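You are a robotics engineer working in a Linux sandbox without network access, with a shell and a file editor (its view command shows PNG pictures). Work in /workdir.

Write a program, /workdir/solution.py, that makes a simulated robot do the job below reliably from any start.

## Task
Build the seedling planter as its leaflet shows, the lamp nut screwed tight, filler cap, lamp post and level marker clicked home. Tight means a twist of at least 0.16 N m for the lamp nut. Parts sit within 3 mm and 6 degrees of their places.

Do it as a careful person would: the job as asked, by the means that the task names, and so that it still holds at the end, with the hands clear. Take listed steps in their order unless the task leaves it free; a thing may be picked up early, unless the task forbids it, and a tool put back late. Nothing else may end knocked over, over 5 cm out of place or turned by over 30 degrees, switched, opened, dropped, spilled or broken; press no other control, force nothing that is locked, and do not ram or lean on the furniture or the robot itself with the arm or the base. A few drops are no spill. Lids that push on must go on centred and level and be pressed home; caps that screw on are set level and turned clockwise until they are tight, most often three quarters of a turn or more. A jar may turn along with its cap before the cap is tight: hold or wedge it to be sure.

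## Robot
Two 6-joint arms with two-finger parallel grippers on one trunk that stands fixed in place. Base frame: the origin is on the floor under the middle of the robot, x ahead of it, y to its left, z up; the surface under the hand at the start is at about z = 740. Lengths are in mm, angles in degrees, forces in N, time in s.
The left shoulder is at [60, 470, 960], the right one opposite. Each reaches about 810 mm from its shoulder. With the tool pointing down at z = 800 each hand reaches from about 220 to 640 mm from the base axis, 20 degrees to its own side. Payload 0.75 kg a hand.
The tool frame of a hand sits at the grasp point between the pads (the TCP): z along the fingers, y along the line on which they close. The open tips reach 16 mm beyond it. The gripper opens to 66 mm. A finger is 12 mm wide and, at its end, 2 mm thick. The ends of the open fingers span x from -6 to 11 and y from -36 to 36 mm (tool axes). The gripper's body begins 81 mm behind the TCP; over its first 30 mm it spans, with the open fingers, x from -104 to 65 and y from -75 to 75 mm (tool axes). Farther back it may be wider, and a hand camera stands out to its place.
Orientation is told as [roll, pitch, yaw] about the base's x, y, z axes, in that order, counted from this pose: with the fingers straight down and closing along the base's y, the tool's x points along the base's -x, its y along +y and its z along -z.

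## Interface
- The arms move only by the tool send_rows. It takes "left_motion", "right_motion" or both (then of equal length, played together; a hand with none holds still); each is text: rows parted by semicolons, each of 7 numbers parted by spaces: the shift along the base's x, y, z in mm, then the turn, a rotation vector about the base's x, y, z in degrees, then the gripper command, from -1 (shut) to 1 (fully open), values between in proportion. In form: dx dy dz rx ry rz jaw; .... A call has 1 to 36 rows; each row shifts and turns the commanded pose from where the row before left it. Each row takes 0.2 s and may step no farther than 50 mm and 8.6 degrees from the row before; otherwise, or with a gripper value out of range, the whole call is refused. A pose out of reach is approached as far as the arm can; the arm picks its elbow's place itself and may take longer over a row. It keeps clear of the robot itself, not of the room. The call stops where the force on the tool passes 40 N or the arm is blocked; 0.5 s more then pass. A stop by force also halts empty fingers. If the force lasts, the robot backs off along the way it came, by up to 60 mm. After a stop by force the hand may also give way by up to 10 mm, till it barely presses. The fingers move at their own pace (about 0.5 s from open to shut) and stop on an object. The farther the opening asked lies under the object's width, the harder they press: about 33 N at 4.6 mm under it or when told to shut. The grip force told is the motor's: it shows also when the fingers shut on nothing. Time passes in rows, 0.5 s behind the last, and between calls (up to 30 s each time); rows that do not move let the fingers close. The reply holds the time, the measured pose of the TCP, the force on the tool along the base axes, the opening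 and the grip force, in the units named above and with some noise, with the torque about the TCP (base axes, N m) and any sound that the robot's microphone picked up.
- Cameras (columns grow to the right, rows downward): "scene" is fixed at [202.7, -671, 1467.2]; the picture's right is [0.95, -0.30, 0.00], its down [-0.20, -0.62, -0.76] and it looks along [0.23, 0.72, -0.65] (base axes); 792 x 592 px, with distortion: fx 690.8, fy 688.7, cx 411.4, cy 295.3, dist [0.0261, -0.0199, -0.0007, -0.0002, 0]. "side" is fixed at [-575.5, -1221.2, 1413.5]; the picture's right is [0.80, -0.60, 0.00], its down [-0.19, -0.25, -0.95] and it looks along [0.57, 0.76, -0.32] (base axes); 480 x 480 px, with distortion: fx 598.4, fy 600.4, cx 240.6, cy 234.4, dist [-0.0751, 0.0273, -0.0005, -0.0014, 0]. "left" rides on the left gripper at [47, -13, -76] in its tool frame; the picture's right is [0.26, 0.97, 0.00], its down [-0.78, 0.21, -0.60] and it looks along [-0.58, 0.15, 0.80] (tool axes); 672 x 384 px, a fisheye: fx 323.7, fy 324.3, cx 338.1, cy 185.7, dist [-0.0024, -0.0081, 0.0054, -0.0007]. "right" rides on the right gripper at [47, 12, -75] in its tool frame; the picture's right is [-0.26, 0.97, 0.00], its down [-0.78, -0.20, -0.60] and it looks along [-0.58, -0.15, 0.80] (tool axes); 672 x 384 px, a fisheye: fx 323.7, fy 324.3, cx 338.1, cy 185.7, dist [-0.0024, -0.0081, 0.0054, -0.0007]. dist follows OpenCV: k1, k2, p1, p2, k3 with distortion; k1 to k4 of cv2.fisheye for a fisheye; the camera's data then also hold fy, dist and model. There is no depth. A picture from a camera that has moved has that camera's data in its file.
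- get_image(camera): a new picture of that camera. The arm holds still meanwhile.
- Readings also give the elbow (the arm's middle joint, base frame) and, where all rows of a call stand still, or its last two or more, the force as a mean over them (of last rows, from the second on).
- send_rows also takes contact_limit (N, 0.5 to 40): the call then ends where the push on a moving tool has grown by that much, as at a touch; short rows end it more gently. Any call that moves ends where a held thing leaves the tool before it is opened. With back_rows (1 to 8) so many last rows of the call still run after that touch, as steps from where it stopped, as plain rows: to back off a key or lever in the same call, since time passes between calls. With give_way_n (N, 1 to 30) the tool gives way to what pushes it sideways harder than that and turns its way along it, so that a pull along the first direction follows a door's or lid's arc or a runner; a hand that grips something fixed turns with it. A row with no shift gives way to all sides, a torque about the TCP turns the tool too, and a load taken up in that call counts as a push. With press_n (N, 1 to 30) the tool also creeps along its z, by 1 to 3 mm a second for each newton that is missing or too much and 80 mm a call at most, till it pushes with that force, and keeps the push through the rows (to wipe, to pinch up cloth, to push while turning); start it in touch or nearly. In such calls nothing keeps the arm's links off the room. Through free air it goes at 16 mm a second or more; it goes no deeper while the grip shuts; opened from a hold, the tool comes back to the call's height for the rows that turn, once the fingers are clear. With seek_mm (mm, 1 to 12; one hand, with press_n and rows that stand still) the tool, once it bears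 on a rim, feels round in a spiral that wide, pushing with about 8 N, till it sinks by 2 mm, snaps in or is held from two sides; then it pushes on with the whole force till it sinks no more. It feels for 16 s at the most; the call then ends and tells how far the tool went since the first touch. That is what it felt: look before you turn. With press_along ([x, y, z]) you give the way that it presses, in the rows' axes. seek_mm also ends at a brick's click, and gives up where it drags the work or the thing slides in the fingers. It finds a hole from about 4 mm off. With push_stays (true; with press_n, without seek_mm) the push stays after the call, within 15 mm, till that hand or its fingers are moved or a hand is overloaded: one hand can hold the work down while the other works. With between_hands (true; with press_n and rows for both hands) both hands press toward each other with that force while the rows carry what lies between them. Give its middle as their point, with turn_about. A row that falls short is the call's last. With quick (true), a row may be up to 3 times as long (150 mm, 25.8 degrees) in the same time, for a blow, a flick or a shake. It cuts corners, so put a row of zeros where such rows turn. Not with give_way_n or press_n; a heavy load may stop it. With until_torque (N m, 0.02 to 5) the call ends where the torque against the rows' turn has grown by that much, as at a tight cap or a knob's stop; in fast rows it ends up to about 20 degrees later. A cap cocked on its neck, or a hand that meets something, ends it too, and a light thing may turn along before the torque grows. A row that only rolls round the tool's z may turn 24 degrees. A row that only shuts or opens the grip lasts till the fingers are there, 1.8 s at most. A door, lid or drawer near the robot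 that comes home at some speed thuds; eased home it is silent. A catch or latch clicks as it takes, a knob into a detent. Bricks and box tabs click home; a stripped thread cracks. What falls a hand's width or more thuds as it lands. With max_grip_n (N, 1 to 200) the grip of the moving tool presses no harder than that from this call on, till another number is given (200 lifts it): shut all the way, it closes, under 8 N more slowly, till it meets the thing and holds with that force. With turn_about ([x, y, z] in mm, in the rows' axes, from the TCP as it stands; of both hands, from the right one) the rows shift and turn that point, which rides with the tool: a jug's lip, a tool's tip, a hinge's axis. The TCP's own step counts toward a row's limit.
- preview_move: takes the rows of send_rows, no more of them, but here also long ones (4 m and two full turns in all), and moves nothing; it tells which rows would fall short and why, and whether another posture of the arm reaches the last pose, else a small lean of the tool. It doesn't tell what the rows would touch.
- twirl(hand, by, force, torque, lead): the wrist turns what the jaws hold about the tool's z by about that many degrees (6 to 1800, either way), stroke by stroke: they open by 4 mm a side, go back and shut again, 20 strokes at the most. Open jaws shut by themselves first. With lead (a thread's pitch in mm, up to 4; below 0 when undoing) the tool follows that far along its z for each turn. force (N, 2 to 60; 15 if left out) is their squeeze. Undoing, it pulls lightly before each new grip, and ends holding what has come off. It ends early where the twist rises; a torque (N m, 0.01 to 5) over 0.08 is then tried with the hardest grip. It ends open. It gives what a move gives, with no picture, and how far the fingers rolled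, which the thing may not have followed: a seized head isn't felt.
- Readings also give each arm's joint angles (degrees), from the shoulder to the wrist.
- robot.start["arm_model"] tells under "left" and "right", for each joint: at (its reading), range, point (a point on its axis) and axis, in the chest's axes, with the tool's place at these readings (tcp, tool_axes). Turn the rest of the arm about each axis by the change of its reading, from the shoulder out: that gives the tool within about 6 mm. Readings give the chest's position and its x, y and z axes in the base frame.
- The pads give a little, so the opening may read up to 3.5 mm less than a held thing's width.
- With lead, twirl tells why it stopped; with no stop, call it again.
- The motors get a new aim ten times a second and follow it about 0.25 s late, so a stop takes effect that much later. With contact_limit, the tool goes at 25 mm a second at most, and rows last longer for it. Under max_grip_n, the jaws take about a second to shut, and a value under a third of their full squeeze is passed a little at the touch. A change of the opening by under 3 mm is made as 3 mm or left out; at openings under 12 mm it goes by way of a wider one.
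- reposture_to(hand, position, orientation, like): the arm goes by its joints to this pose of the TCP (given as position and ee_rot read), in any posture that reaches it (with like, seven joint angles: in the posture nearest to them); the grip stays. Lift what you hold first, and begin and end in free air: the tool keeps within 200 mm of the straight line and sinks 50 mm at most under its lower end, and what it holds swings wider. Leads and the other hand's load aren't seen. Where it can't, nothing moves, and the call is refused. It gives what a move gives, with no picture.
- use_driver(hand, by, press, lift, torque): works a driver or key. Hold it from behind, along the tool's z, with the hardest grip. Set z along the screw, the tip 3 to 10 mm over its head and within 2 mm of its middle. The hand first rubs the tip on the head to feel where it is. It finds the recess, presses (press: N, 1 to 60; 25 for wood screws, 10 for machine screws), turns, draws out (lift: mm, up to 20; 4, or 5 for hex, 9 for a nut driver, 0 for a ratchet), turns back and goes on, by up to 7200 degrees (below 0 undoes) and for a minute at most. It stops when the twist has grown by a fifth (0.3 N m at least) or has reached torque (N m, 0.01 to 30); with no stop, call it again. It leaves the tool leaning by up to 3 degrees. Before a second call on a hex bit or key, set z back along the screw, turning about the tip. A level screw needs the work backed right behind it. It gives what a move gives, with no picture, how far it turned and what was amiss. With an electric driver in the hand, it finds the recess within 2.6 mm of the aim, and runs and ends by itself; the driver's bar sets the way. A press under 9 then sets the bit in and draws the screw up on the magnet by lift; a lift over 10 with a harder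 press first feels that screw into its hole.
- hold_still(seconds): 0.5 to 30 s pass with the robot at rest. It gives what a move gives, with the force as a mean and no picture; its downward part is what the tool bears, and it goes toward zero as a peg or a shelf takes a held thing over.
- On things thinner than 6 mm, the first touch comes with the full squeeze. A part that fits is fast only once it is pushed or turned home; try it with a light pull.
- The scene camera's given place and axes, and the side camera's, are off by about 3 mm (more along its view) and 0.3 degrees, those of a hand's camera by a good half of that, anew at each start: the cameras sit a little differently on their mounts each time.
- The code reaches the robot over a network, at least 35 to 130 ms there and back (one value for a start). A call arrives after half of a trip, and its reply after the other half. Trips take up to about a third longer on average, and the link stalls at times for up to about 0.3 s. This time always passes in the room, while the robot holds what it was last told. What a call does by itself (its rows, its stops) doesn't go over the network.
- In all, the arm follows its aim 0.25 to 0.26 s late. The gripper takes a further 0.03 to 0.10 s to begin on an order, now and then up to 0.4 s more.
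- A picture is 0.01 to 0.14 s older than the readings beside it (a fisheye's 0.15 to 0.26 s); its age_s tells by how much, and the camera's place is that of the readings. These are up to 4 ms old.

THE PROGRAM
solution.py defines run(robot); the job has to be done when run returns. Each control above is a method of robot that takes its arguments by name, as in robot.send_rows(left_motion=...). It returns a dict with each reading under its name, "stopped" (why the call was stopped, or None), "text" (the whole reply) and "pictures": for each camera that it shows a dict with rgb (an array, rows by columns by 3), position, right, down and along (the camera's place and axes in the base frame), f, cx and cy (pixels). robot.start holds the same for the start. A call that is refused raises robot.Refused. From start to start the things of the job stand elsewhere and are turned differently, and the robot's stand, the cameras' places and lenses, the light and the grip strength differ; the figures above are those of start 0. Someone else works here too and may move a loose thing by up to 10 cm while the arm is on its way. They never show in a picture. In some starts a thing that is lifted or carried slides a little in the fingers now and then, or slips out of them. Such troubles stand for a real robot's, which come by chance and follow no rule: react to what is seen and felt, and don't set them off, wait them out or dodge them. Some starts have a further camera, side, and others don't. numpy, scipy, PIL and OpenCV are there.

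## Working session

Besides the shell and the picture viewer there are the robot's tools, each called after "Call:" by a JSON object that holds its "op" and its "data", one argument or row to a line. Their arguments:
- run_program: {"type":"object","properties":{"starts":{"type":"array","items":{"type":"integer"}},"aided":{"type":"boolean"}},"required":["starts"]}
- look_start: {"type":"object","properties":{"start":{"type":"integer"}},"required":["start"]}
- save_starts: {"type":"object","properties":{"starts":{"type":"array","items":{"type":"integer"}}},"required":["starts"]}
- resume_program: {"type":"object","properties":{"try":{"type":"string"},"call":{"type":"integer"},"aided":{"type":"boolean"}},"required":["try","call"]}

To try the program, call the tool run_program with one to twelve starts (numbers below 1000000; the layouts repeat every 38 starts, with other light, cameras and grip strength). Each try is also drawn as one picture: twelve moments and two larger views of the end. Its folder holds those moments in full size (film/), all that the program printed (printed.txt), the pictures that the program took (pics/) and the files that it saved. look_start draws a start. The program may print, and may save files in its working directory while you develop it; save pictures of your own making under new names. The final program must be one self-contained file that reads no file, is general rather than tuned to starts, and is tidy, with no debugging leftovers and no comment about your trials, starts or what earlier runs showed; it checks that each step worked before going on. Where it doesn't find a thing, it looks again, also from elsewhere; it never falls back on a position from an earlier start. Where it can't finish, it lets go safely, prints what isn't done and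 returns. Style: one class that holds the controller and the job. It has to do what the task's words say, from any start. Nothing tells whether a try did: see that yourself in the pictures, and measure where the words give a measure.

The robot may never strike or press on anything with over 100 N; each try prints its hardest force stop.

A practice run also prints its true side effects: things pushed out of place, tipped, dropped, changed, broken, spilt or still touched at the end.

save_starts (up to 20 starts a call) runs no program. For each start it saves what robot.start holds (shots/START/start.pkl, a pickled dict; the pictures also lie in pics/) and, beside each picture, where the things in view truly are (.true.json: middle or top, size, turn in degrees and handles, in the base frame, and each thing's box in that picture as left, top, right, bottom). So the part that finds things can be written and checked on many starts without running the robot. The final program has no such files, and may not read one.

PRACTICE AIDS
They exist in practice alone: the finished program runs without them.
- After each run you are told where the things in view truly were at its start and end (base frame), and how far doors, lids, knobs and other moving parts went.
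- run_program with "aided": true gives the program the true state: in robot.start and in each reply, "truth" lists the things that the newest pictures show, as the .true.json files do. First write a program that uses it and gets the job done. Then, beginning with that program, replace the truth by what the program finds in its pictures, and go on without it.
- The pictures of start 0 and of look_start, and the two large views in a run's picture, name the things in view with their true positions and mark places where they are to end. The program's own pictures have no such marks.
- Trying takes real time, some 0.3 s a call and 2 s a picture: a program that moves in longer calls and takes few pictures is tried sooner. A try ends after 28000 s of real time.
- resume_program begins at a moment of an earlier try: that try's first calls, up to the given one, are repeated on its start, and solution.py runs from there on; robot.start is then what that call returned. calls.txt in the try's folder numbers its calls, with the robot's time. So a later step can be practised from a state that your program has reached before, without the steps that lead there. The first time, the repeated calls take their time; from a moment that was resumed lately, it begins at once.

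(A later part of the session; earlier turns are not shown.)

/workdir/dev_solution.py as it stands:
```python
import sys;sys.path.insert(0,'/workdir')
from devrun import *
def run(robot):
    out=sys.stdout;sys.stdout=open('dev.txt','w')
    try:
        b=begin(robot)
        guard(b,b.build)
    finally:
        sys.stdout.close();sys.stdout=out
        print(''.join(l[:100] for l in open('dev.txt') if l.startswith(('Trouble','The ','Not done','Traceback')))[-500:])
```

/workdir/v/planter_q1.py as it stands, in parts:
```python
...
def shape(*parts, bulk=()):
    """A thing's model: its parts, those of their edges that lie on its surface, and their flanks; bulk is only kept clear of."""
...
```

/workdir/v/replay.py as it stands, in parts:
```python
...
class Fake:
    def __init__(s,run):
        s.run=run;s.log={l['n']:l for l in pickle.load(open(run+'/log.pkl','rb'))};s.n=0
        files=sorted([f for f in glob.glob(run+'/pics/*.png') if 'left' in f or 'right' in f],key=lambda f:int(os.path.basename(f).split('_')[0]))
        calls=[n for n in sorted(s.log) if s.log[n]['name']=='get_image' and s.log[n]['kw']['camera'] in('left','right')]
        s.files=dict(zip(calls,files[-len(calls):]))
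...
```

Call:
{"op": "run_program", "data": {
  "starts": [79,80,81,82,83,84,85,86,87,88,89,90]
}}

```text
start 79: the program ran to its end; ended at 1051 s after 607 calls; force stops 0; side effects: none; picture: runs/039_start79/film.png
truly, at the start (base frame, mm): planter trough middle [564.0, 49.0, 771.0], turned -88.0 degrees; water pump middle [443.0, 155.0, 765.0], turned -123.0 degrees; level float middle [413.0, 79.0, 782.0], turned -72.0 degrees; planter deck middle [526.0, 291.0, 757.0], turned 3.0 degrees; net pot middle [397.0, 400.0, 760.0], turned -111.0 degrees; seedling plug middle [339.0, 442.0, 770.0], turned -87.0 degrees; grow dome middle [443.0, -327.0, 760.0], turned -103.0 degrees; net pot middle [516.0, 432.0, 760.0], turned -98.0 degrees; seedling plug middle [419.0, 470.0, 770.0], turned -7.0 degrees; grow dome middle [431.0, -400.0, 760.0], turned -99.0 degrees; net pot middle [602.0, 398.0, 760.0], turned -82.0 degrees; seedling plug middle [594.0, 469.0, 770.0], turned 33.0 degrees; grow dome middle [565.0, -410.0, 760.0], turned -111.0 degrees; net pot middle [784.0, 348.0, 760.0], turned -86.0 degrees; seedling plug middle [532.0, 511.0, 770.0], turned 30.0 degrees; grow dome middle [743.0, -279.0, 760.0], turned -78.0 degrees
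truly, at the end (base frame, mm): planter trough middle [387.0, -7.0, 771.0], turned -180.0 degrees; water pump middle [433.0, -17.0, 771.0], turned -180.0 degrees; level float middle [282.0, -19.0, 788.0], turned -74.0 degrees; planter deck middle [388.0, 12.0, 813.0], turned 180.0 degrees; net pot middle [283.0, 34.0, 794.0], turned -108.0 degrees; seedling plug middle [283.0, 35.0, 806.0], turned -80.0 degrees; grow dome middle [352.0, 35.0, 826.0], turned -102.0 degrees; net pot middle [352.0, 34.0, 794.0], turned -105.0 degrees; seedling plug middle [351.0, 34.0, 806.0], turned -13.0 degrees; grow dome middle [283.0, 35.0, 826.0], turned -99.0 degrees; net pot middle [422.0, 35.0, 794.0], turned -75.0 degrees; seedling plug middle [494.0, 34.0, 806.0], turned 31.0 degrees; grow dome middle [423.0, 35.0, 826.0], turned -110.0 degrees; net pot middle [494.0, 34.0, 794.0], turned 164.0 degrees; seedling plug middle [423.0, 35.0, 806.0], turned 34.0 degrees; grow dome middle [494.0, 35.0, 826.0], turned -17.0 degrees
The planter is built.

start 80: the program ran to its end; ended at 1095 s after 625 calls; force stops 0; side effects: none; picture: runs/039_start80/film.png
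truly, at the start (base frame, mm): planter trough middle [594.0, 49.0, 771.0], turned -85.0 degrees; water pump middle [415.0, 155.0, 765.0], turned -111.0 degrees; level float middle [385.0, 77.0, 782.0], turned -82.0 degrees; planter deck middle [538.0, 292.0, 757.0], turned 5.0 degrees; net pot middle [417.0, 401.0, 760.0], turned -89.0 degrees; seedling plug middle [358.0, 463.0, 770.0], turned -94.0 degrees; grow dome middle [422.0, -381.0, 760.0], turned -65.0 degrees; net pot middle [527.0, 411.0, 760.0], turned -86.0 degrees; seedling plug middle [458.0, 459.0, 770.0], turned -73.0 degrees; grow dome middle [505.0, -398.0, 760.0], turned -98.0 degrees; net pot middle [594.0, 418.0, 760.0], turned -90.0 degrees; seedling plug middle [538.0, 490.0, 770.0], turned 10.0 degrees; grow dome middle [593.0, -384.0, 760.0], turned -105.0 degrees; net pot middle [672.0, 412.0, 760.0], turned -107.0 degrees; seedling plug middle [758.0, 469.0, 770.0], turned 48.0 degrees; grow dome middle [694.0, -364.0, 760.0], turned -106.0 degrees
truly, at the end (base frame, mm): planter trough middle [390.0, 12.0, 771.0], turned -179.0 degrees; water pump middle [435.0, 2.0, 771.0], turned 1.0 degrees; level float middle [286.0, -2.0, 788.0], turned -80.0 degrees; planter deck middle [389.0, 29.0, 813.0], turned -179.0 degrees; net pot middle [284.0, 50.0, 794.0], turned -88.0 degrees; seedling plug middle [285.0, 50.0, 806.0], turned -93.0 degrees; grow dome middle [284.0, 49.0, 826.0], turned -64.0 degrees; net pot middle [353.0, 51.0, 794.0], turned -78.0 degrees; seedling plug middle [353.0, 50.0, 806.0], turned -66.0 degrees; grow dome middle [354.0, 51.0, 826.0], turned -96.0 degrees; net pot middle [424.0, 52.0, 794.0], turned -85.0 degrees; seedling plug middle [424.0, 52.0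, 806.0], turned 14.0 degrees; grow dome middle [424.0, 51.0, 826.0], turned -106.0 degrees; net pot middle [492.0, 53.0, 794.0], turned -134.0 degrees; seedling plug middle [492.0, 52.0, 806.0], turned -10.0 degrees; grow dome middle [492.0, 52.0, 826.0], turned -104.0 degrees
Trouble: the deck does not sit in its place.
The planter is built.

start 81: the program ran to its end; ended at 1044 s after 570 calls; force stops 0; side effects: none; picture: runs/039_start81/film.png
truly, at the start (base frame, mm): planter trough middle [561.0, 39.0, 771.0], turned -85.0 degrees; water pump middle [379.0, 147.0, 765.0], turned -69.0 degrees; level float middle [423.0, 85.0, 782.0], turned -81.0 degrees; planter deck middle [482.0, 283.0, 757.0], turned -3.0 degrees; net pot middle [436.0, 421.0, 760.0], turned -68.0 degrees; seedling plug middle [341.0, 434.0, 770.0], turned -97.0 degrees; grow dome middle [348.0, -330.0, 760.0], turned -101.0 degrees; net pot middle [526.0, 391.0, 760.0], turned -78.0 degrees; seedling plug middle [445.0, 499.0, 770.0], turned -17.0 degrees; grow dome middle [493.0, -335.0, 760.0], turned -68.0 degrees; net pot middle [599.0, 411.0, 760.0], turned -85.0 degrees; seedling plug middle [552.0, 491.0, 770.0], turned 11.0 degrees; grow dome middle [573.0, -380.0, 760.0], turned -87.0 degrees; net pot middle [676.0, 411.0, 760.0], turned -84.0 degrees; seedling plug middle [735.0, 463.0, 770.0], turned 70.0 degrees; grow dome middle [650.0, -392.0, 760.0], turned -95.0 degrees
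truly, at the end (base frame, mm): planter trough middle [392.0, 0.0, 771.0], turned 179.0 degrees; water pump middle [437.0, -11.0, 771.0], turned 178.0 degrees; level float middle [287.0, -9.0, 788.0], turned -82.0 degrees; planter deck middle [392.0, 18.0, 813.0], turned 179.0 degrees; net pot middle [288.0, 42.0, 794.0], turned -70.0 degrees; seedling plug middle [288.0, 42.0, 806.0], turned -99.0 degrees; grow dome middle [288.0, 42.0, 826.0], turned -102.0 degrees; net pot middle [357.0, 41.0, 794.0], turned -76.0 degrees; seedling plug middle [357.0, 40.0, 806.0], turned -11.0 degrees; grow dome middle [358.0, 41.0, 826.0], turned -69.0 degrees; net pot middle [427.0, 39.0, 794.0], turned -88.0 degrees; seedling plug middle [426.0, 39.0, 806.0], turned 6.0 degrees; grow dome middle [427.0, 39.0, 826.0], turned -89.0 degrees; net pot middle [497.0, 38.0, 794.0], turned -88.0 degrees; seedling plug middle [497.0, 38.0, 806.0], turned 22.0 degrees; grow dome middle [498.0, 39.0, 826.0], turned -65.0 degrees
The planter is built.

start 82: the program ran to its end; ended at 1130 s after 627 calls; force stops 0; side effects: none; picture: runs/039_start82/film.png
truly, at the start (base frame, mm): planter trough middle [596.0, 45.0, 771.0], turned -97.0 degrees; water pump middle [421.0, 176.0, 765.0], turned -68.0 degrees; level float middle [403.0, 65.0, 782.0], turned -107.0 degrees; planter deck middle [531.0, 302.0, 757.0], turned -1.0 degrees; net pot middle [411.0, 438.0, 760.0], turned -88.0 degrees; seedling plug middle [320.0, 361.0, 770.0], turned -52.0 degrees; grow dome middle [446.0, -390.0, 760.0], turned -83.0 degrees; net pot middle [511.0, 400.0, 760.0], turned -90.0 degrees; seedling plug middle [473.0, 457.0, 770.0], turned -42.0 degrees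; grow dome middle [523.0, -398.0, 760.0], turned -84.0 degrees; net pot middle [599.0, 408.0, 760.0], turned -84.0 degrees; seedling plug middle [721.0, 486.0, 770.0], turned -6.0 degrees; grow dome middle [604.0, -365.0, 760.0], turned -107.0 degrees; net pot middle [667.0, 413.0, 760.0], turned -95.0 degrees; seedling plug middle [740.0, 395.0, 770.0], turned 33.0 degrees; grow dome middle [761.0, -328.0, 760.0], turned -112.0 degrees
truly, at the end (base frame, mm): planter trough middle [399.0, 6.0, 771.0], turned -180.0 degrees; water pump middle [444.0, -4.0, 771.0], turned 0.0 degrees; level float middle [293.0, -7.0, 788.0], turned -99.0 degrees; planter deck middle [398.0, 24.0, 813.0], turned -180.0 degrees; net pot middle [292.0, 45.0, 794.0], turned -87.0 degrees; seedling plug middle [292.0, 45.0, 806.0], turned -54.0 degrees; grow dome middle [293.0, 44.0, 826.0], turned -83.0 degrees; net pot middle [362.0, 46.0, 794.0], turned -86.0 degrees; seedling plug middle [363.0, 46.0, 806.0], turned -39.0 degrees; grow dome middle [362.0, 47.0, 826.0], turned -84.0 degrees; net pot middle [432.0, 45.0, 794.0], turned -79.0 degrees; seedling plug middle [433.0, 45.0, 806.0], turned -1.0 degrees; grow dome middle [433.0, 46.0, 826.0], turned -107.0 degrees; net pot middle [504.0, 47.0, 794.0], turned -127.0 degrees; seedling plug middle [504.0, 47.0, 806.0], turned -14.0 degrees; grow dome middle [504.0, 48.0, 826.0], turned -172.0 degrees
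The planter is built.

start 83: the program ran to its end; ended at 991 s after 566 calls; force stops 0; side effects: none; picture: runs/039_start83/film.png
truly, at the start (base frame, mm): planter trough middle [553.0, 63.0, 771.0], turned -91.0 degrees; water pump middle [375.0, 127.0, 765.0], turned -82.0 degrees; level float middle [438.0, 69.0, 782.0], turned -101.0 degrees; planter deck middle [528.0, 296.0, 757.0], turned 2.0 degrees; net pot middle [324.0, 300.0, 760.0], turned -110.0 degrees; seedling plug middle [340.0, 425.0, 770.0], turned -98.0 degrees; grow dome middle [447.0, -369.0, 760.0], turned -94.0 degrees; net pot middle [507.0, 404.0, 760.0], turned -126.0 degrees; seedling plug middle [385.0, 478.0, 770.0], turned -2.0 degrees; grow dome middle [520.0, -413.0, 760.0], turned -101.0 degrees; net pot middle [580.0, 405.0, 760.0], turned -107.0 degrees; seedling plug middle [524.0, 476.0, 770.0], turned 25.0 degrees; grow dome middle [542.0, -335.0, 760.0], turned -85.0 degrees; net pot middle [684.0, 422.0, 760.0], turned -100.0 degrees; seedling plug middle [756.0, 347.0, 770.0], turned 30.0 degrees; grow dome middle [749.0, -388.0, 760.0], turned -64.0 degrees
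truly, at the end (base frame, mm): planter trough middle [401.0, 1.0, 771.0], turned 180.0 degrees; water pump middle [446.0, -9.0, 771.0], turned 0.0 degrees; level float middle [296.0, -10.0, 788.0], turned -109.0 degrees; planter deck middle [401.0, 20.0, 813.0], turned 180.0 degrees; net pot middle [295.0, 42.0, 794.0], turned -107.0 degrees; seedling plug middle [296.0, 42.0, 806.0], turned -93.0 degrees; grow dome middle [296.0, 41.0, 826.0], turned -93.0 degrees; net pot middle [366.0, 41.0, 794.0], turned -123.0 degrees; seedling plug middle [365.0, 42.0, 806.0], turned 0.0 degrees; grow dome middle [365.0, 42.0, 826.0], turned -100.0 degrees; net pot middle [435.0, 41.0, 794.0], turned -104.0 degrees; seedling plug middle [435.0, 41.0, 806.0], turned 28.0 degrees; grow dome middle [436.0, 41.0, 826.0], turned -99.0 degrees; net pot middle [507.0, 41.0, 794.0], turned -115.0 degrees; seedling plug middle [508.0, 41.0, 806.0], turned 29.0 degrees; grow dome middle [507.0, 41.0, 826.0], turned 11.0 degrees
The planter is built.

start 84: the program ran to its end; ended at 1004 s after 579 calls; force stops 0; side effects: none; picture: runs/039_start84/film.png
truly, at the start (base frame, mm): planter trough middle [577.0, 36.0, 771.0], turned -89.0 degrees; water pump middle [401.0, 152.0, 765.0], turned -89.0 degrees; level float middle [378.0, 52.0, 782.0], turned -109.0 degrees; planter deck middle [522.0, 275.0, 757.0], turned -6.0 degrees; net pot middle [409.0, 395.0, 760.0], turned -81.0 degrees; seedling plug middle [371.0, 487.0, 770.0], turned -52.0 degrees; grow dome middle [343.0, -246.0, 760.0], turned -121.0 degrees; net pot middle [496.0, 408.0, 760.0], turned -89.0 degrees; seedling plug middle [471.0, 506.0, 770.0], turned -28.0 degrees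; grow dome middle [425.0, -372.0, 760.0], turned -88.0 degrees; net pot middle [586.0, 444.0, 760.0], turned -92.0 degrees; seedling plug middle [579.0, 507.0, 770.0], turned 39.0 degrees; grow dome middle [571.0, -397.0, 760.0], turned -104.0 degrees; net pot middle [665.0, 394.0, 760.0], turned -80.0 degrees; seedling plug middle [777.0, 376.0, 770.0], turned 44.0 degrees; grow dome middle [734.0, -357.0, 760.0], turned -65.0 degrees
truly, at the end (base frame, mm): planter trough middle [390.0, 0.0, 771.0], turned 179.0 degrees; water pump middle [435.0, -11.0, 771.0], turned -1.0 degrees; level float middle [285.0, -10.0, 788.0], turned -107.0 degrees; planter deck middle [391.0, 19.0, 813.0], turned 179.0 degrees; net pot middle [287.0, 41.0, 794.0], turned -76.0 degrees; seedling plug middle [287.0, 41.0, 806.0], turned -48.0 degrees; grow dome middle [286.0, 41.0, 826.0], turned -121.0 degrees; net pot middle [356.0, 41.0, 794.0], turned -89.0 degrees; seedling plug middle [356.0, 41.0, 806.0], turned -27.0 degrees; grow dome middle [356.0, 40.0, 826.0], turned -89.0 degrees; net pot middle [425.0, 40.0, 794.0], turned -92.0 degrees; seedling plug middle [426.0, 40.0, 806.0], turned 40.0 degrees; grow dome middle [426.0, 40.0, 826.0], turned -105.0 degrees; net pot middle [497.0, 39.0, 794.0], turned -80.0 degrees; seedling plug middle [496.0, 40.0, 806.0], turned -62.0 degrees; grow dome middle [497.0, 40.0, 826.0], turned -5.0 degrees
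Trouble: the pump is not where it was.
Trouble: the pump has been moved.
The planter is built.

start 85: the program ran to its end; ended at 1068 s after 593 calls; force stops 0; side effects: none; picture: runs/039_start85/film.png
truly, at the start (base frame, mm): planter trough middle [573.0, 55.0, 771.0], turned -89.0 degrees; water pump middle [449.0, 174.0, 765.0], turned -114.0 degrees; level float middle [381.0, 10.0, 782.0], turned -91.0 degrees; planter deck middle [543.0, 297.0, 757.0], turned 3.0 degrees; net pot middle [303.0, 339.0, 760.0], turned -66.0 degrees; seedling plug middle [442.0, 516.0, 770.0], turned -89.0 degrees; grow dome middle [354.0, -363.0, 760.0], turned -99.0 degrees; net pot middle [402.0, 419.0, 760.0], turned -61.0 degrees; seedling plug middle [523.0, 492.0, 770.0], turned -77.0 degrees; grow dome middle [484.0, -409.0, 760.0], turned -82.0 degrees; net pot middle [524.0, 419.0, 760.0], turned -96.0 degrees; seedling plug middle [601.0, 480.0, 770.0], turned 3.0 degrees; grow dome middle [603.0, -373.0, 760.0], turned -71.0 degrees; net pot middle [734.0, 363.0, 760.0], turned -108.0 degrees; seedling plug middle [789.0, 445.0, 770.0], turned 55.0 degrees; grow dome middle [761.0, -356.0, 760.0], turned -71.0 degrees
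truly, at the end (base frame, mm): planter trough middle [395.0, 16.0, 771.0], turned -178.0 degrees; water pump middle [441.0, 7.0, 771.0], turned 1.0 degrees; level float middle [291.0, 1.0, 788.0], turned -97.0 degrees; planter deck middle [395.0, 34.0, 813.0], turned -178.0 degrees; net pot middle [290.0, 54.0, 794.0], turned -68.0 degrees; seedling plug middle [290.0, 54.0, 806.0], turned -92.0 degrees; grow dome middle [290.0, 53.0, 826.0], turned -99.0 degrees; net pot middle [359.0, 55.0, 794.0], turned -59.0 degrees; seedling plug middle [358.0, 55.0, 806.0], turned -75.0 degrees; grow dome middle [358.0, 54.0, 826.0], turned -36.0 degrees; net pot middle [429.0, 56.0, 794.0], turned -98.0 degrees; seedling plug middle [429.0, 57.0, 806.0], turned 1.0 degrees; grow dome middle [428.0, 56.0, 826.0], turned -71.0 degrees; net pot middle [500.0, 58.0, 794.0], turned -138.0 degrees; seedling plug middle [501.0, 58.0, 806.0], turned -34.0 degrees; grow dome middle [501.0, 58.0, 826.0], turned -11.0 degrees
Trouble: the marker has been moved.
Trouble: the pot is not where it was.
The planter is built.

start 86: the program ran to its end; ended at 1028 s after 581 calls; force stops 0; side effects: none; picture: runs/039_start86/film.png
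truly, at the start (base frame, mm): planter trough middle [594.0, 56.0, 771.0], turned -90.0 degrees; water pump middle [410.0, 177.0, 765.0], turned -69.0 degrees; level float middle [480.0, 196.0, 782.0], turned -94.0 degrees; planter deck middle [528.0, 299.0, 757.0], turned -2.0 degrees; net pot middle [329.0, 352.0, 760.0], turned -119.0 degrees; seedling plug middle [435.0, 499.0, 770.0], turned -112.0 degrees; grow dome middle [355.0, -348.0, 760.0], turned -78.0 degrees; net pot middle [490.0, 417.0, 760.0], turned -92.0 degrees; seedling plug middle [505.0, 499.0, 770.0], turned -64.0 degrees; grow dome middle [504.0, -377.0, 760.0], turned -93.0 degrees; net pot middle [553.0, 420.0, 760.0], turned -105.0 degrees; seedling plug middle [582.0, 480.0, 770.0], turned -2.0 degrees; grow dome middle [597.0, -401.0, 760.0], turned -100.0 degrees; net pot middle [723.0, 278.0, 760.0], turned -97.0 degrees; seedling plug middle [759.0, 376.0, 770.0], turned 84.0 degrees; grow dome middle [688.0, -366.0, 760.0], turned -109.0 degrees
truly, at the end (base frame, mm): planter trough middle [392.0, -2.0, 771.0], turned 180.0 degrees; water pump middle [438.0, -13.0, 771.0], turned 0.0 degrees; level float middle [287.0, -13.0, 788.0], turned -91.0 degrees; planter deck middle [392.0, 16.0, 813.0], turned 180.0 degrees; net pot middle [286.0, 38.0, 794.0], turned -123.0 degrees; seedling plug middle [286.0, 38.0, 806.0], turned -116.0 degrees; grow dome middle [287.0, 38.0, 826.0], turned -78.0 degrees; net pot middle [356.0, 38.0, 794.0], turned -92.0 degrees; seedling plug middle [357.0, 37.0, 806.0], turned -64.0 degrees; grow dome middle [357.0, 38.0, 826.0], turned -93.0 degrees; net pot middle [426.0, 38.0, 794.0], turned -105.0 degrees; seedling plug middle [426.0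, 38.0, 806.0], turned -14.0 degrees; grow dome middle [426.0, 39.0, 826.0], turned -100.0 degrees; net pot middle [496.0, 38.0, 794.0], turned -102.0 degrees; seedling plug middle [496.0, 38.0, 806.0], turned 83.0 degrees; grow dome middle [496.0, 38.0, 826.0], turned -109.0 degrees
Trouble: the deck slipped out.
The planter is built.

start 87: the program ran to its end; ended at 979 s after 577 calls; force stops 0; side effects: none; picture: runs/039_start87/film.png
truly, at the start (base frame, mm): planter trough middle [604.0, 57.0, 771.0], turned -95.0 degrees; water pump middle [376.0, 119.0, 765.0], turned -60.0 degrees; level float middle [444.0, 135.0, 782.0], turned -85.0 degrees; planter deck middle [555.0, 285.0, 757.0], turned 0.0 degrees; net pot middle [412.0, 417.0, 760.0], turned -98.0 degrees; seedling plug middle [325.0, 400.0, 770.0], turned -103.0 degrees; grow dome middle [313.0, -252.0, 760.0], turned -96.0 degrees; net pot middle [503.0, 388.0, 760.0], turned -113.0 degrees; seedling plug middle [442.0, 506.0, 770.0], turned -75.0 degrees; grow dome middle [622.0, -302.0, 760.0], turned -76.0 degrees; net pot middle [601.0, 387.0, 760.0], turned -90.0 degrees; seedling plug middle [520.0, 460.0, 770.0], turned 0.0 degrees; grow dome middle [566.0, -386.0, 760.0], turned -97.0 degrees; net pot middle [662.0, 446.0, 760.0], turned -106.0 degrees; seedling plug middle [600.0, 467.0, 770.0], turned 92.0 degrees; grow dome middle [790.0, -374.0, 760.0], turned -75.0 degrees
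truly, at the end (base frame, mm): planter trough middle [394.0, 8.0, 771.0], turned -179.0 degrees; water pump middle [439.0, -1.0, 771.0], turned 1.0 degrees; level float middle [288.0, -6.0, 788.0], turned -83.0 degrees; planter deck middle [393.0, 25.0, 813.0], turned -179.0 degrees; net pot middle [287.0, 44.0, 794.0], turned -98.0 degrees; seedling plug middle [287.0, 44.0, 806.0], turned -103.0 degrees; grow dome middle [288.0, 44.0, 826.0], turned -95.0 degrees; net pot middle [356.0, 47.0, 794.0], turned -104.0 degrees; seedling plug middle [355.0, 47.0, 806.0], turned -71.0 degrees; grow dome middle [426.0, 48.0, 826.0], turned -90.0 degrees; net pot middle [426.0, 47.0, 794.0], turned -89.0 degrees; seedling plug middle [427.0, 47.0, 806.0], turned 2.0 degrees; grow dome middle [355.0, 46.0, 826.0], turned -94.0 degrees; net pot middle [498.0, 49.0, 794.0], turned -134.0 degrees; seedling plug middle [498.0, 49.0, 806.0], turned 94.0 degrees; grow dome middle [498.0, 50.0, 826.0], turned 1.0 degrees
The planter is built.

start 88: the program ran to its end; ended at 1048 s after 618 calls; force stops 0; side effects: none; picture: runs/039_start88/film.png
truly, at the start (base frame, mm): planter trough middle [568.0, 30.0, 771.0], turned -82.0 degrees; water pump middle [380.0, 47.0, 765.0], turned -83.0 degrees; level float middle [399.0, 131.0, 782.0], turned -67.0 degrees; planter deck middle [545.0, 296.0, 757.0], turned 3.0 degrees; net pot middle [310.0, 310.0, 760.0], turned -118.0 degrees; seedling plug middle [428.0, 501.0, 770.0], turned -96.0 degrees; grow dome middle [369.0, -353.0, 760.0], turned -60.0 degrees; net pot middle [511.0, 400.0, 760.0], turned -90.0 degrees; seedling plug middle [508.0, 463.0, 770.0], turned -22.0 degrees; grow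 dome middle [476.0, -402.0, 760.0], turned -96.0 degrees; net pot middle [583.0, 428.0, 760.0], turned -85.0 degrees; seedling plug middle [589.0, 510.0, 770.0], turned -11.0 degrees; grow dome middle [563.0, -391.0, 760.0], turned -114.0 degrees; net pot middle [776.0, 362.0, 760.0], turned -95.0 degrees; seedling plug middle [759.0, 484.0, 770.0], turned 50.0 degrees; grow dome middle [748.0, -385.0, 760.0], turned -101.0 degrees
truly, at the end (base frame, mm): planter trough middle [401.0, 3.0, 771.0], turned -180.0 degrees; water pump middle [445.0, -6.0, 771.0], turned 0.0 degrees; level float middle [295.0, -9.0, 788.0], turned -67.0 degrees; planter deck middle [401.0, 21.0, 813.0], turned -180.0 degrees; net pot middle [296.0, 42.0, 794.0], turned -116.0 degrees; seedling plug middle [296.0, 42.0, 806.0], turned -93.0 degrees; grow dome middle [295.0, 42.0, 826.0], turned -58.0 degrees; net pot middle [365.0, 43.0, 794.0], turned -81.0 degrees; seedling plug middle [365.0, 43.0, 806.0], turned -14.0 degrees; grow dome middle [365.0, 42.0, 826.0], turned -98.0 degrees; net pot middle [435.0, 43.0, 794.0], turned -85.0 degrees; seedling plug middle [435.0, 42.0, 806.0], turned -14.0 degrees; grow dome middle [435.0, 43.0, 826.0], turned -144.0 degrees; net pot middle [505.0, 44.0, 794.0], turned 153.0 degrees; seedling plug middle [506.0, 44.0, 806.0], turned 10.0 degrees; grow dome middle [505.0, 44.0, 826.0], turned -27.0 degrees
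The planter is built.

start 89: the program ran to its end; ended at 1057 s after 598 calls; force stops 0; side effects: none; picture: runs/039_start89/film.png
truly, at the start (base frame, mm): planter trough middle [588.0, 31.0, 771.0], turned -97.0 degrees; water pump middle [352.0, 52.0, 765.0], turned -112.0 degrees; level float middle [406.0, 127.0, 782.0], turned -129.0 degrees; planter deck middle [554.0, 290.0, 757.0], turned 4.0 degrees; net pot middle [360.0, 318.0, 760.0], turned -97.0 degrees; seedling plug middle [564.0, 537.0, 770.0], turned -83.0 degrees; grow dome middle [424.0, -377.0, 760.0], turned -119.0 degrees; net pot middle [459.0, 434.0, 760.0], turned -129.0 degrees; seedling plug middle [378.0, 417.0, 770.0], turned -57.0 degrees; grow dome middle [522.0, -385.0, 760.0], turned -68.0 degrees; net pot middle [532.0, 433.0, 760.0], turned -84.0 degrees; seedling plug middle [594.0, 481.0, 770.0], turned 9.0 degrees; grow dome middle [603.0, -372.0, 760.0], turned -92.0 degrees; net pot middle [767.0, 307.0, 760.0], turned -62.0 degrees; seedling plug middle [654.0, 487.0, 770.0], turned 88.0 degrees; grow dome middle [697.0, -401.0, 760.0], turned -74.0 degrees
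truly, at the end (base frame, mm): planter trough middle [395.0, 8.0, 771.0], turned -178.0 degrees; water pump middle [440.0, -1.0, 771.0], turned 2.0 degrees; level float middle [290.0, -9.0, 788.0], turned -125.0 degrees; planter deck middle [393.0, 25.0, 813.0], turned -178.0 degrees; net pot middle [288.0, 42.0, 794.0], turned -95.0 degrees; seedling plug middle [356.0, 46.0, 806.0], turned -88.0 degrees; grow dome middle [288.0, 42.0, 826.0], turned -118.0 degrees; net pot middle [356.0, 46.0, 794.0], turned -133.0 degrees; seedling plug middle [287.0, 42.0, 806.0], turned -54.0 degrees; grow dome middle [357.0, 46.0, 826.0], turned -67.0 degrees; net pot middle [426.0, 48.0, 794.0], turned -77.0 degrees; seedling plug middle [427.0, 48.0, 806.0], turned 13.0 degrees; grow dome middle [426.0, 48.0, 826.0], turned -90.0 degrees; net pot middle [497.0, 53.0, 794.0], turned -162.0 degrees; seedling plug middle [497.0, 53.0, 806.0], turned 116.0 degrees; grow dome middle [498.0, 53.0, 826.0], turned -25.0 degrees
The planter is built.

start 90: the program ran to its end; ended at 1113 s after 631 calls; force stops 0; side effects: none; picture: runs/039_start90/film.png
truly, at the start (base frame, mm): planter trough middle [555.0, 32.0, 771.0], turned -88.0 degrees; water pump middle [365.0, 58.0, 765.0], turned -68.0 degrees; level float middle [408.0, 124.0, 782.0], turned -67.0 degrees; planter deck middle [500.0, 262.0, 757.0], turned -2.0 degrees; net pot middle [359.0, 378.0, 760.0], turned -85.0 degrees; seedling plug middle [327.0, 463.0, 770.0], turned -52.0 degrees; grow dome middle [434.0, -342.0, 760.0], turned -112.0 degrees; net pot middle [515.0, 403.0, 760.0], turned -81.0 degrees; seedling plug middle [433.0, 462.0, 770.0], turned -30.0 degrees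; grow dome middle [510.0, -372.0, 760.0], turned -78.0 degrees; net pot middle [596.0, 384.0, 760.0], turned -68.0 degrees; seedling plug middle [703.0, 341.0, 770.0], turned -12.0 degrees; grow dome middle [587.0, -411.0, 760.0], turned -82.0 degrees; net pot middle [757.0, 275.0, 760.0], turned -65.0 degrees; seedling plug middle [649.0, 488.0, 770.0], turned 52.0 degrees; grow dome middle [740.0, -383.0, 760.0], turned -92.0 degrees
truly, at the end (base frame, mm): planter trough middle [392.0, 1.0, 771.0], turned 179.0 degrees; water pump middle [437.0, -11.0, 771.0], turned 179.0 degrees; level float middle [286.0, -10.0, 788.0], turned -62.0 degrees; planter deck middle [392.0, 19.0, 813.0], turned 179.0 degrees; net pot middle [287.0, 42.0, 794.0], turned -76.0 degrees; seedling plug middle [288.0, 42.0, 806.0], turned -46.0 degrees; grow dome middle [287.0, 42.0, 826.0], turned -111.0 degrees; net pot middle [356.0, 41.0, 794.0], turned -78.0 degrees; seedling plug middle [356.0, 41.0, 806.0], turned -28.0 degrees; grow dome middle [355.0, 40.0, 826.0], turned -78.0 degrees; net pot middle [426.0, 40.0, 794.0], turned -67.0 degrees; seedling plug middle [496.0, 40.0, 806.0], turned 5.0 degrees; grow dome middle [426.0, 40.0, 826.0], turned -83.0 degrees; net pot middle [496.0, 40.0, 794.0], turned -139.0 degrees; seedling plug middle [426.0, 40.0, 806.0], turned 52.0 degrees; grow dome middle [497.0, 40.0, 826.0], turned -92.0 degrees
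Trouble: the trough is not where it was.
The planter is built.
```

```bash
cd /workdir
ls runs/039_start79 runs/039_start79/film; ls runs/039_start79/pics | tail -6; tail -12 runs/039_start79/calls.txt | cut -c1-260; cat runs/039_start79/printed.txt
```

```text
runs/039_start79:
calls.txt
film
film.png
pics
printed.txt
solution.py

runs/039_start79/film:
00_0s.png
01_42s.png
02_83s.png
03_131s.png
04_184s.png
05_270s.png
06_333s.png
07_462s.png
08_642s.png
09_801s.png
10_941s.png
11_1051s.png
639_right.json
639_right.png
648_right.json
648_right.png
659_right.json
659_right.png
596 1034.1 s send_rows
597 1035.5 s send_rows
598 1036.2 s send_rows
599 1038.5 s send_rows
600 1039.5 s send_rows
601 1040.4 s send_rows
602 1041.6 s send_rows
603 1042.8 s send_rows
604 1044.8 s send_rows
605 1044.8 s get_image
606 1049.4 s send_rows
607 1050.8 s send_rows
The planter is built.
```

View /workdir/runs/039_start79/film.png

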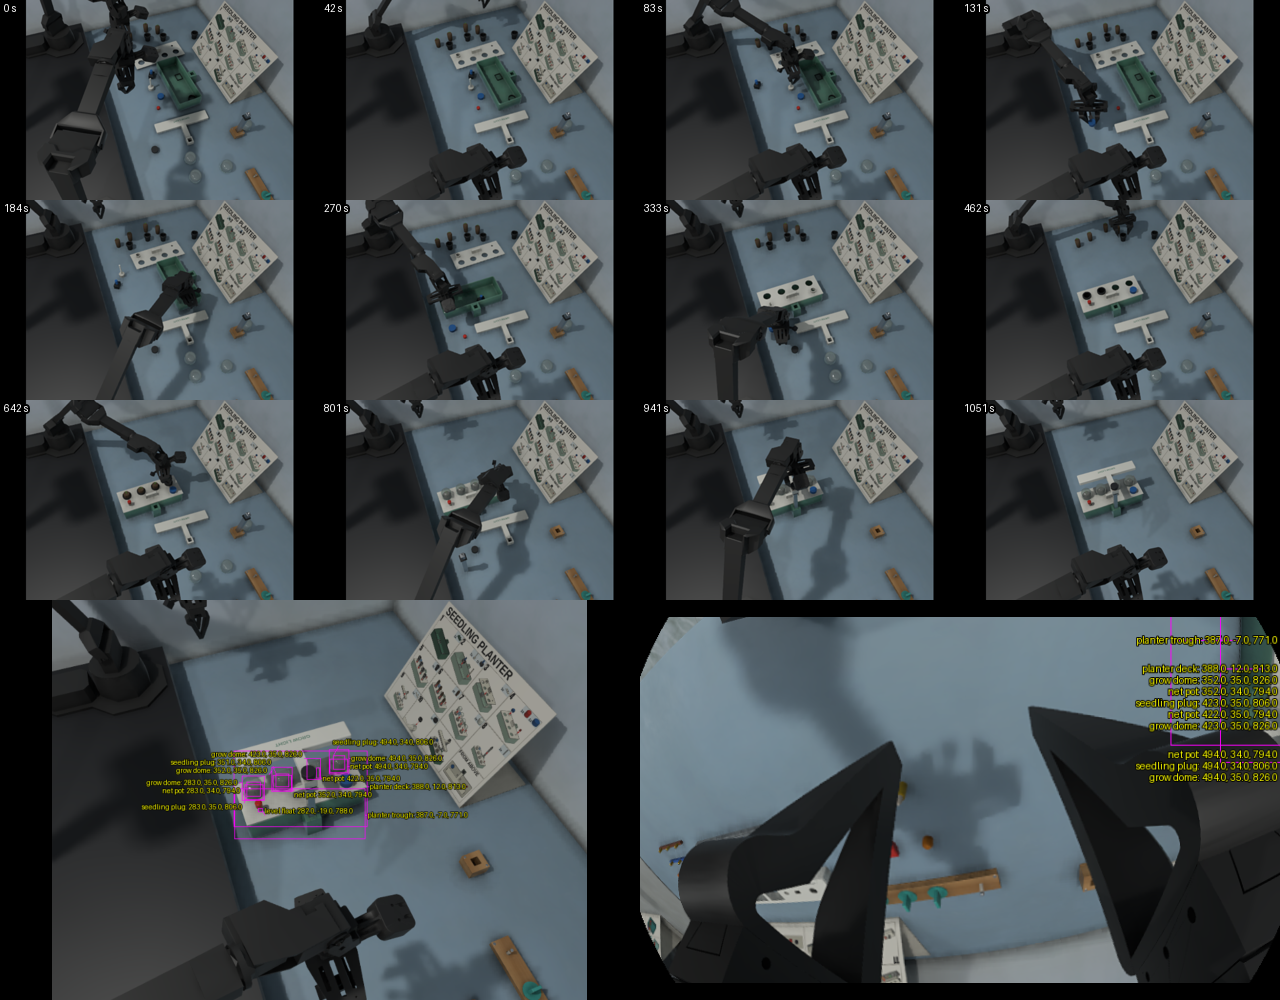

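```bash
cd /workdir && cat > v/fin.py <<'EOF'
"""montage of the end of each try of a run: last film frame (crop) + last hand picture"""
import sys,glob,cv2,numpy as np,os
run=sys.argv[1];sel=sys.argv[2:]
ds=sorted(glob.glob('/workdir/runs/%s_start*'%run),key=lambda d:int(d.split('start')[-1]))
if sel: ds=[d for d in ds if d.split('start')[-1] in sel]
tiles=[]
for d in ds:
    f=cv2.imread(sorted(glob.glob(d+'/film/*.png'))[-1])
    g=f.astype(int);m=((g[...,1]-g[...,2]>12)&(g[...,1]-g[...,0]>6)).astype(np.uint8);m[:,int(f.shape[1]*.72):]=0
    n,l,st,c=cv2.connectedComponentsWithStats(cv2.dilate(m,np.ones((9,9),np.uint8)));k=1+st[1:,4].argmax();x,y=c[k]
    x0=int(np.clip(x-125,0,f.shape[1]-240));y0=int(np.clip(y-155,0,f.shape[0]-210))
    a=cv2.resize(f[y0:y0+210,x0:x0+240],None,fx=1.7,fy=1.7,interpolation=cv2.INTER_CUBIC)
    p=cv2.imread(sorted(glob.glob(d+'/pics/*.png'),key=lambda s:int(os.path.basename(s).split('_')[0]))[-1])[:357,140:540]
    t=np.hstack([a[:357],p]);t=(255*(t/255)**.75).astype(np.uint8)
    cv2.putText(t,d.split('start')[-1],(5,25),0,.9,(0,255,255),2);tiles.append(t)
while len(tiles)%2: tiles.append(0*tiles[0])
cv2.imwrite('/workdir/v/a.png',np.vstack([np.hstack(tiles[i:i+2]) for i in range(0,len(tiles),2)]))
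EOF
python v/fin.py 039 79 80 81 82 83 84; cp v/a.png v/b.png; python v/fin.py 039 85 86 87 88 89 90
```

```text
(no output)
```

View /workdir/v/b.png

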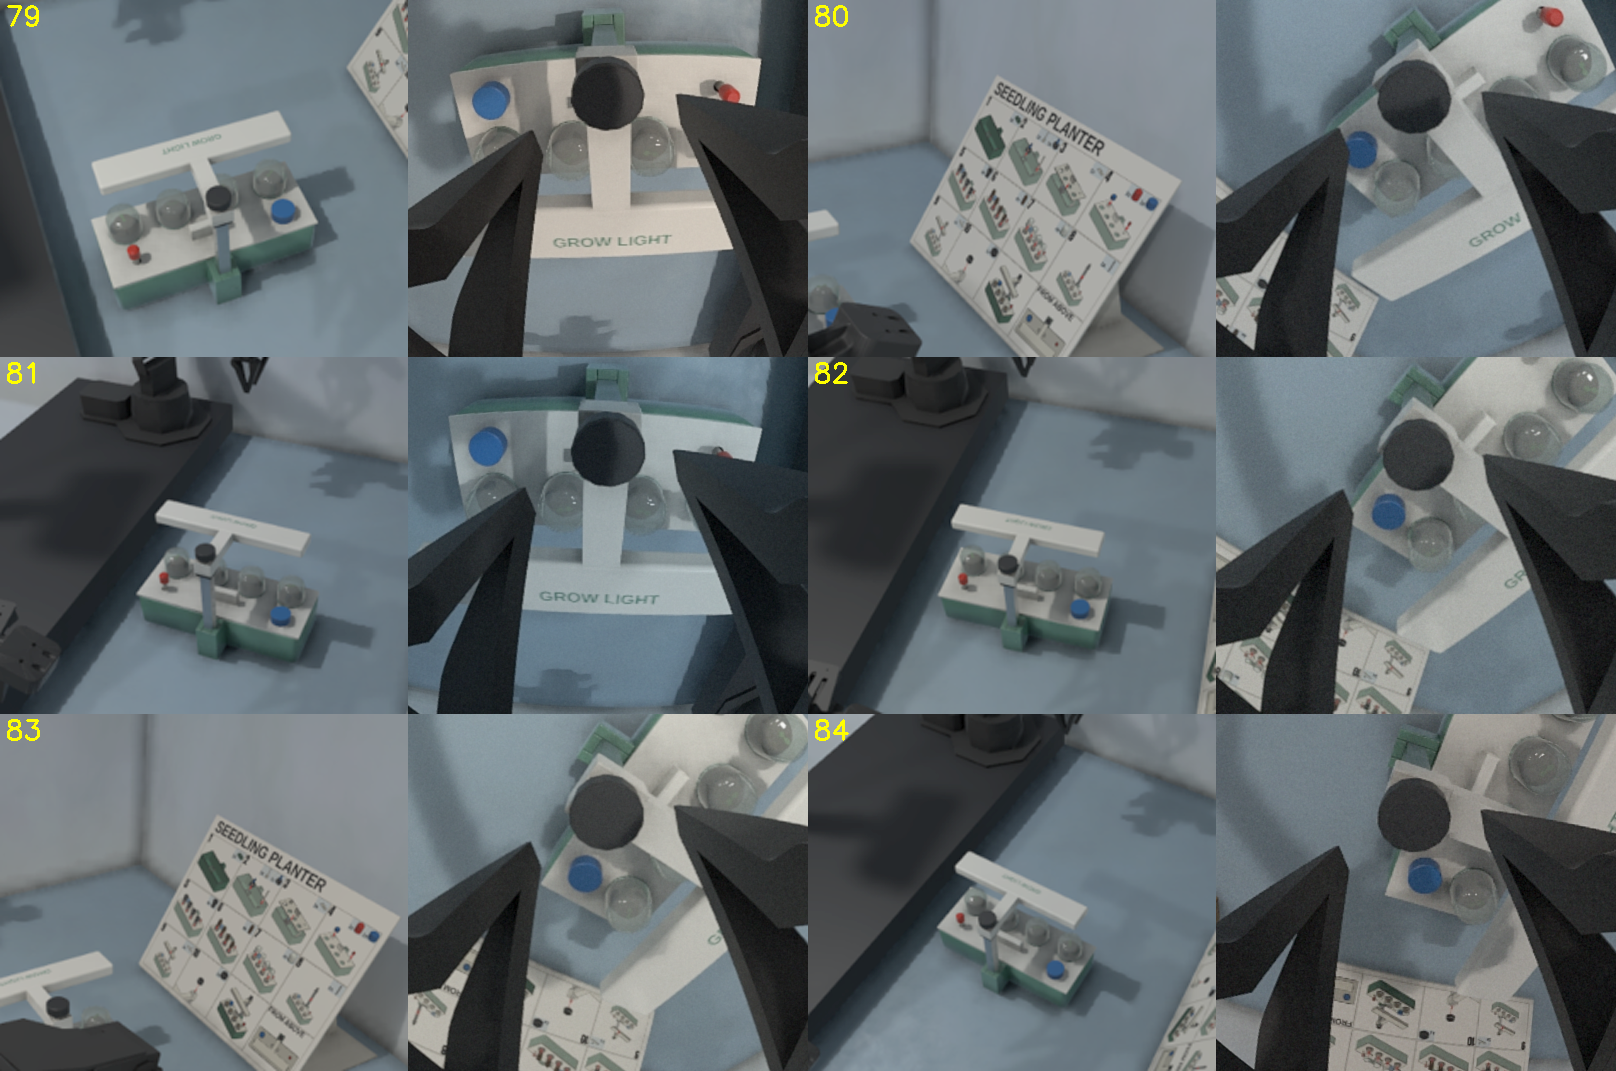

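View /workdir/v/a.png

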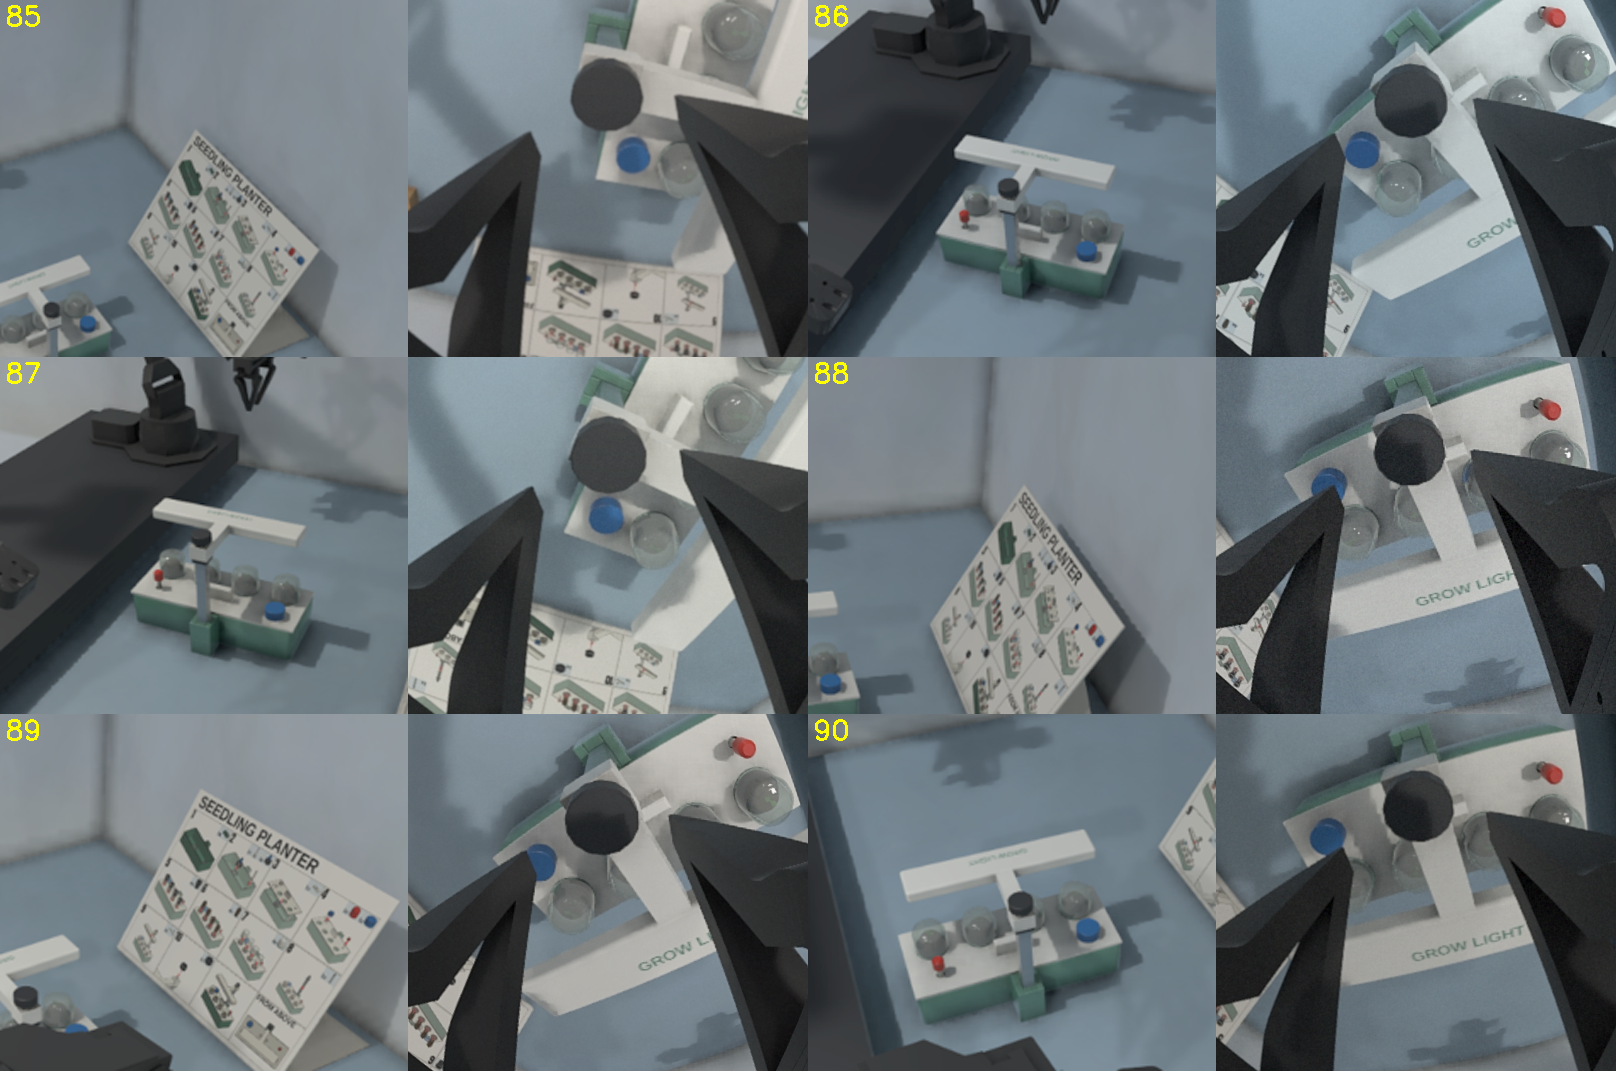

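```bash
cd /workdir && python - <<'EOF'
import glob,cv2,numpy as np,os
t=[]
for k in (83,85):
    d='runs/039_start%d'%k
    ps=sorted(glob.glob(d+'/pics/*.png'),key=lambda s:int(os.path.basename(s).split('_')[0]))
    t.append(np.hstack([cv2.imread(p) for p in (ps[-2],ps[-1])]))
cv2.imwrite('v/a.png',(255*(np.vstack(t)/255)**.75).astype(np.uint8))
EOF
cp dev_solution.py solution.py
```

```text
(no output)
```

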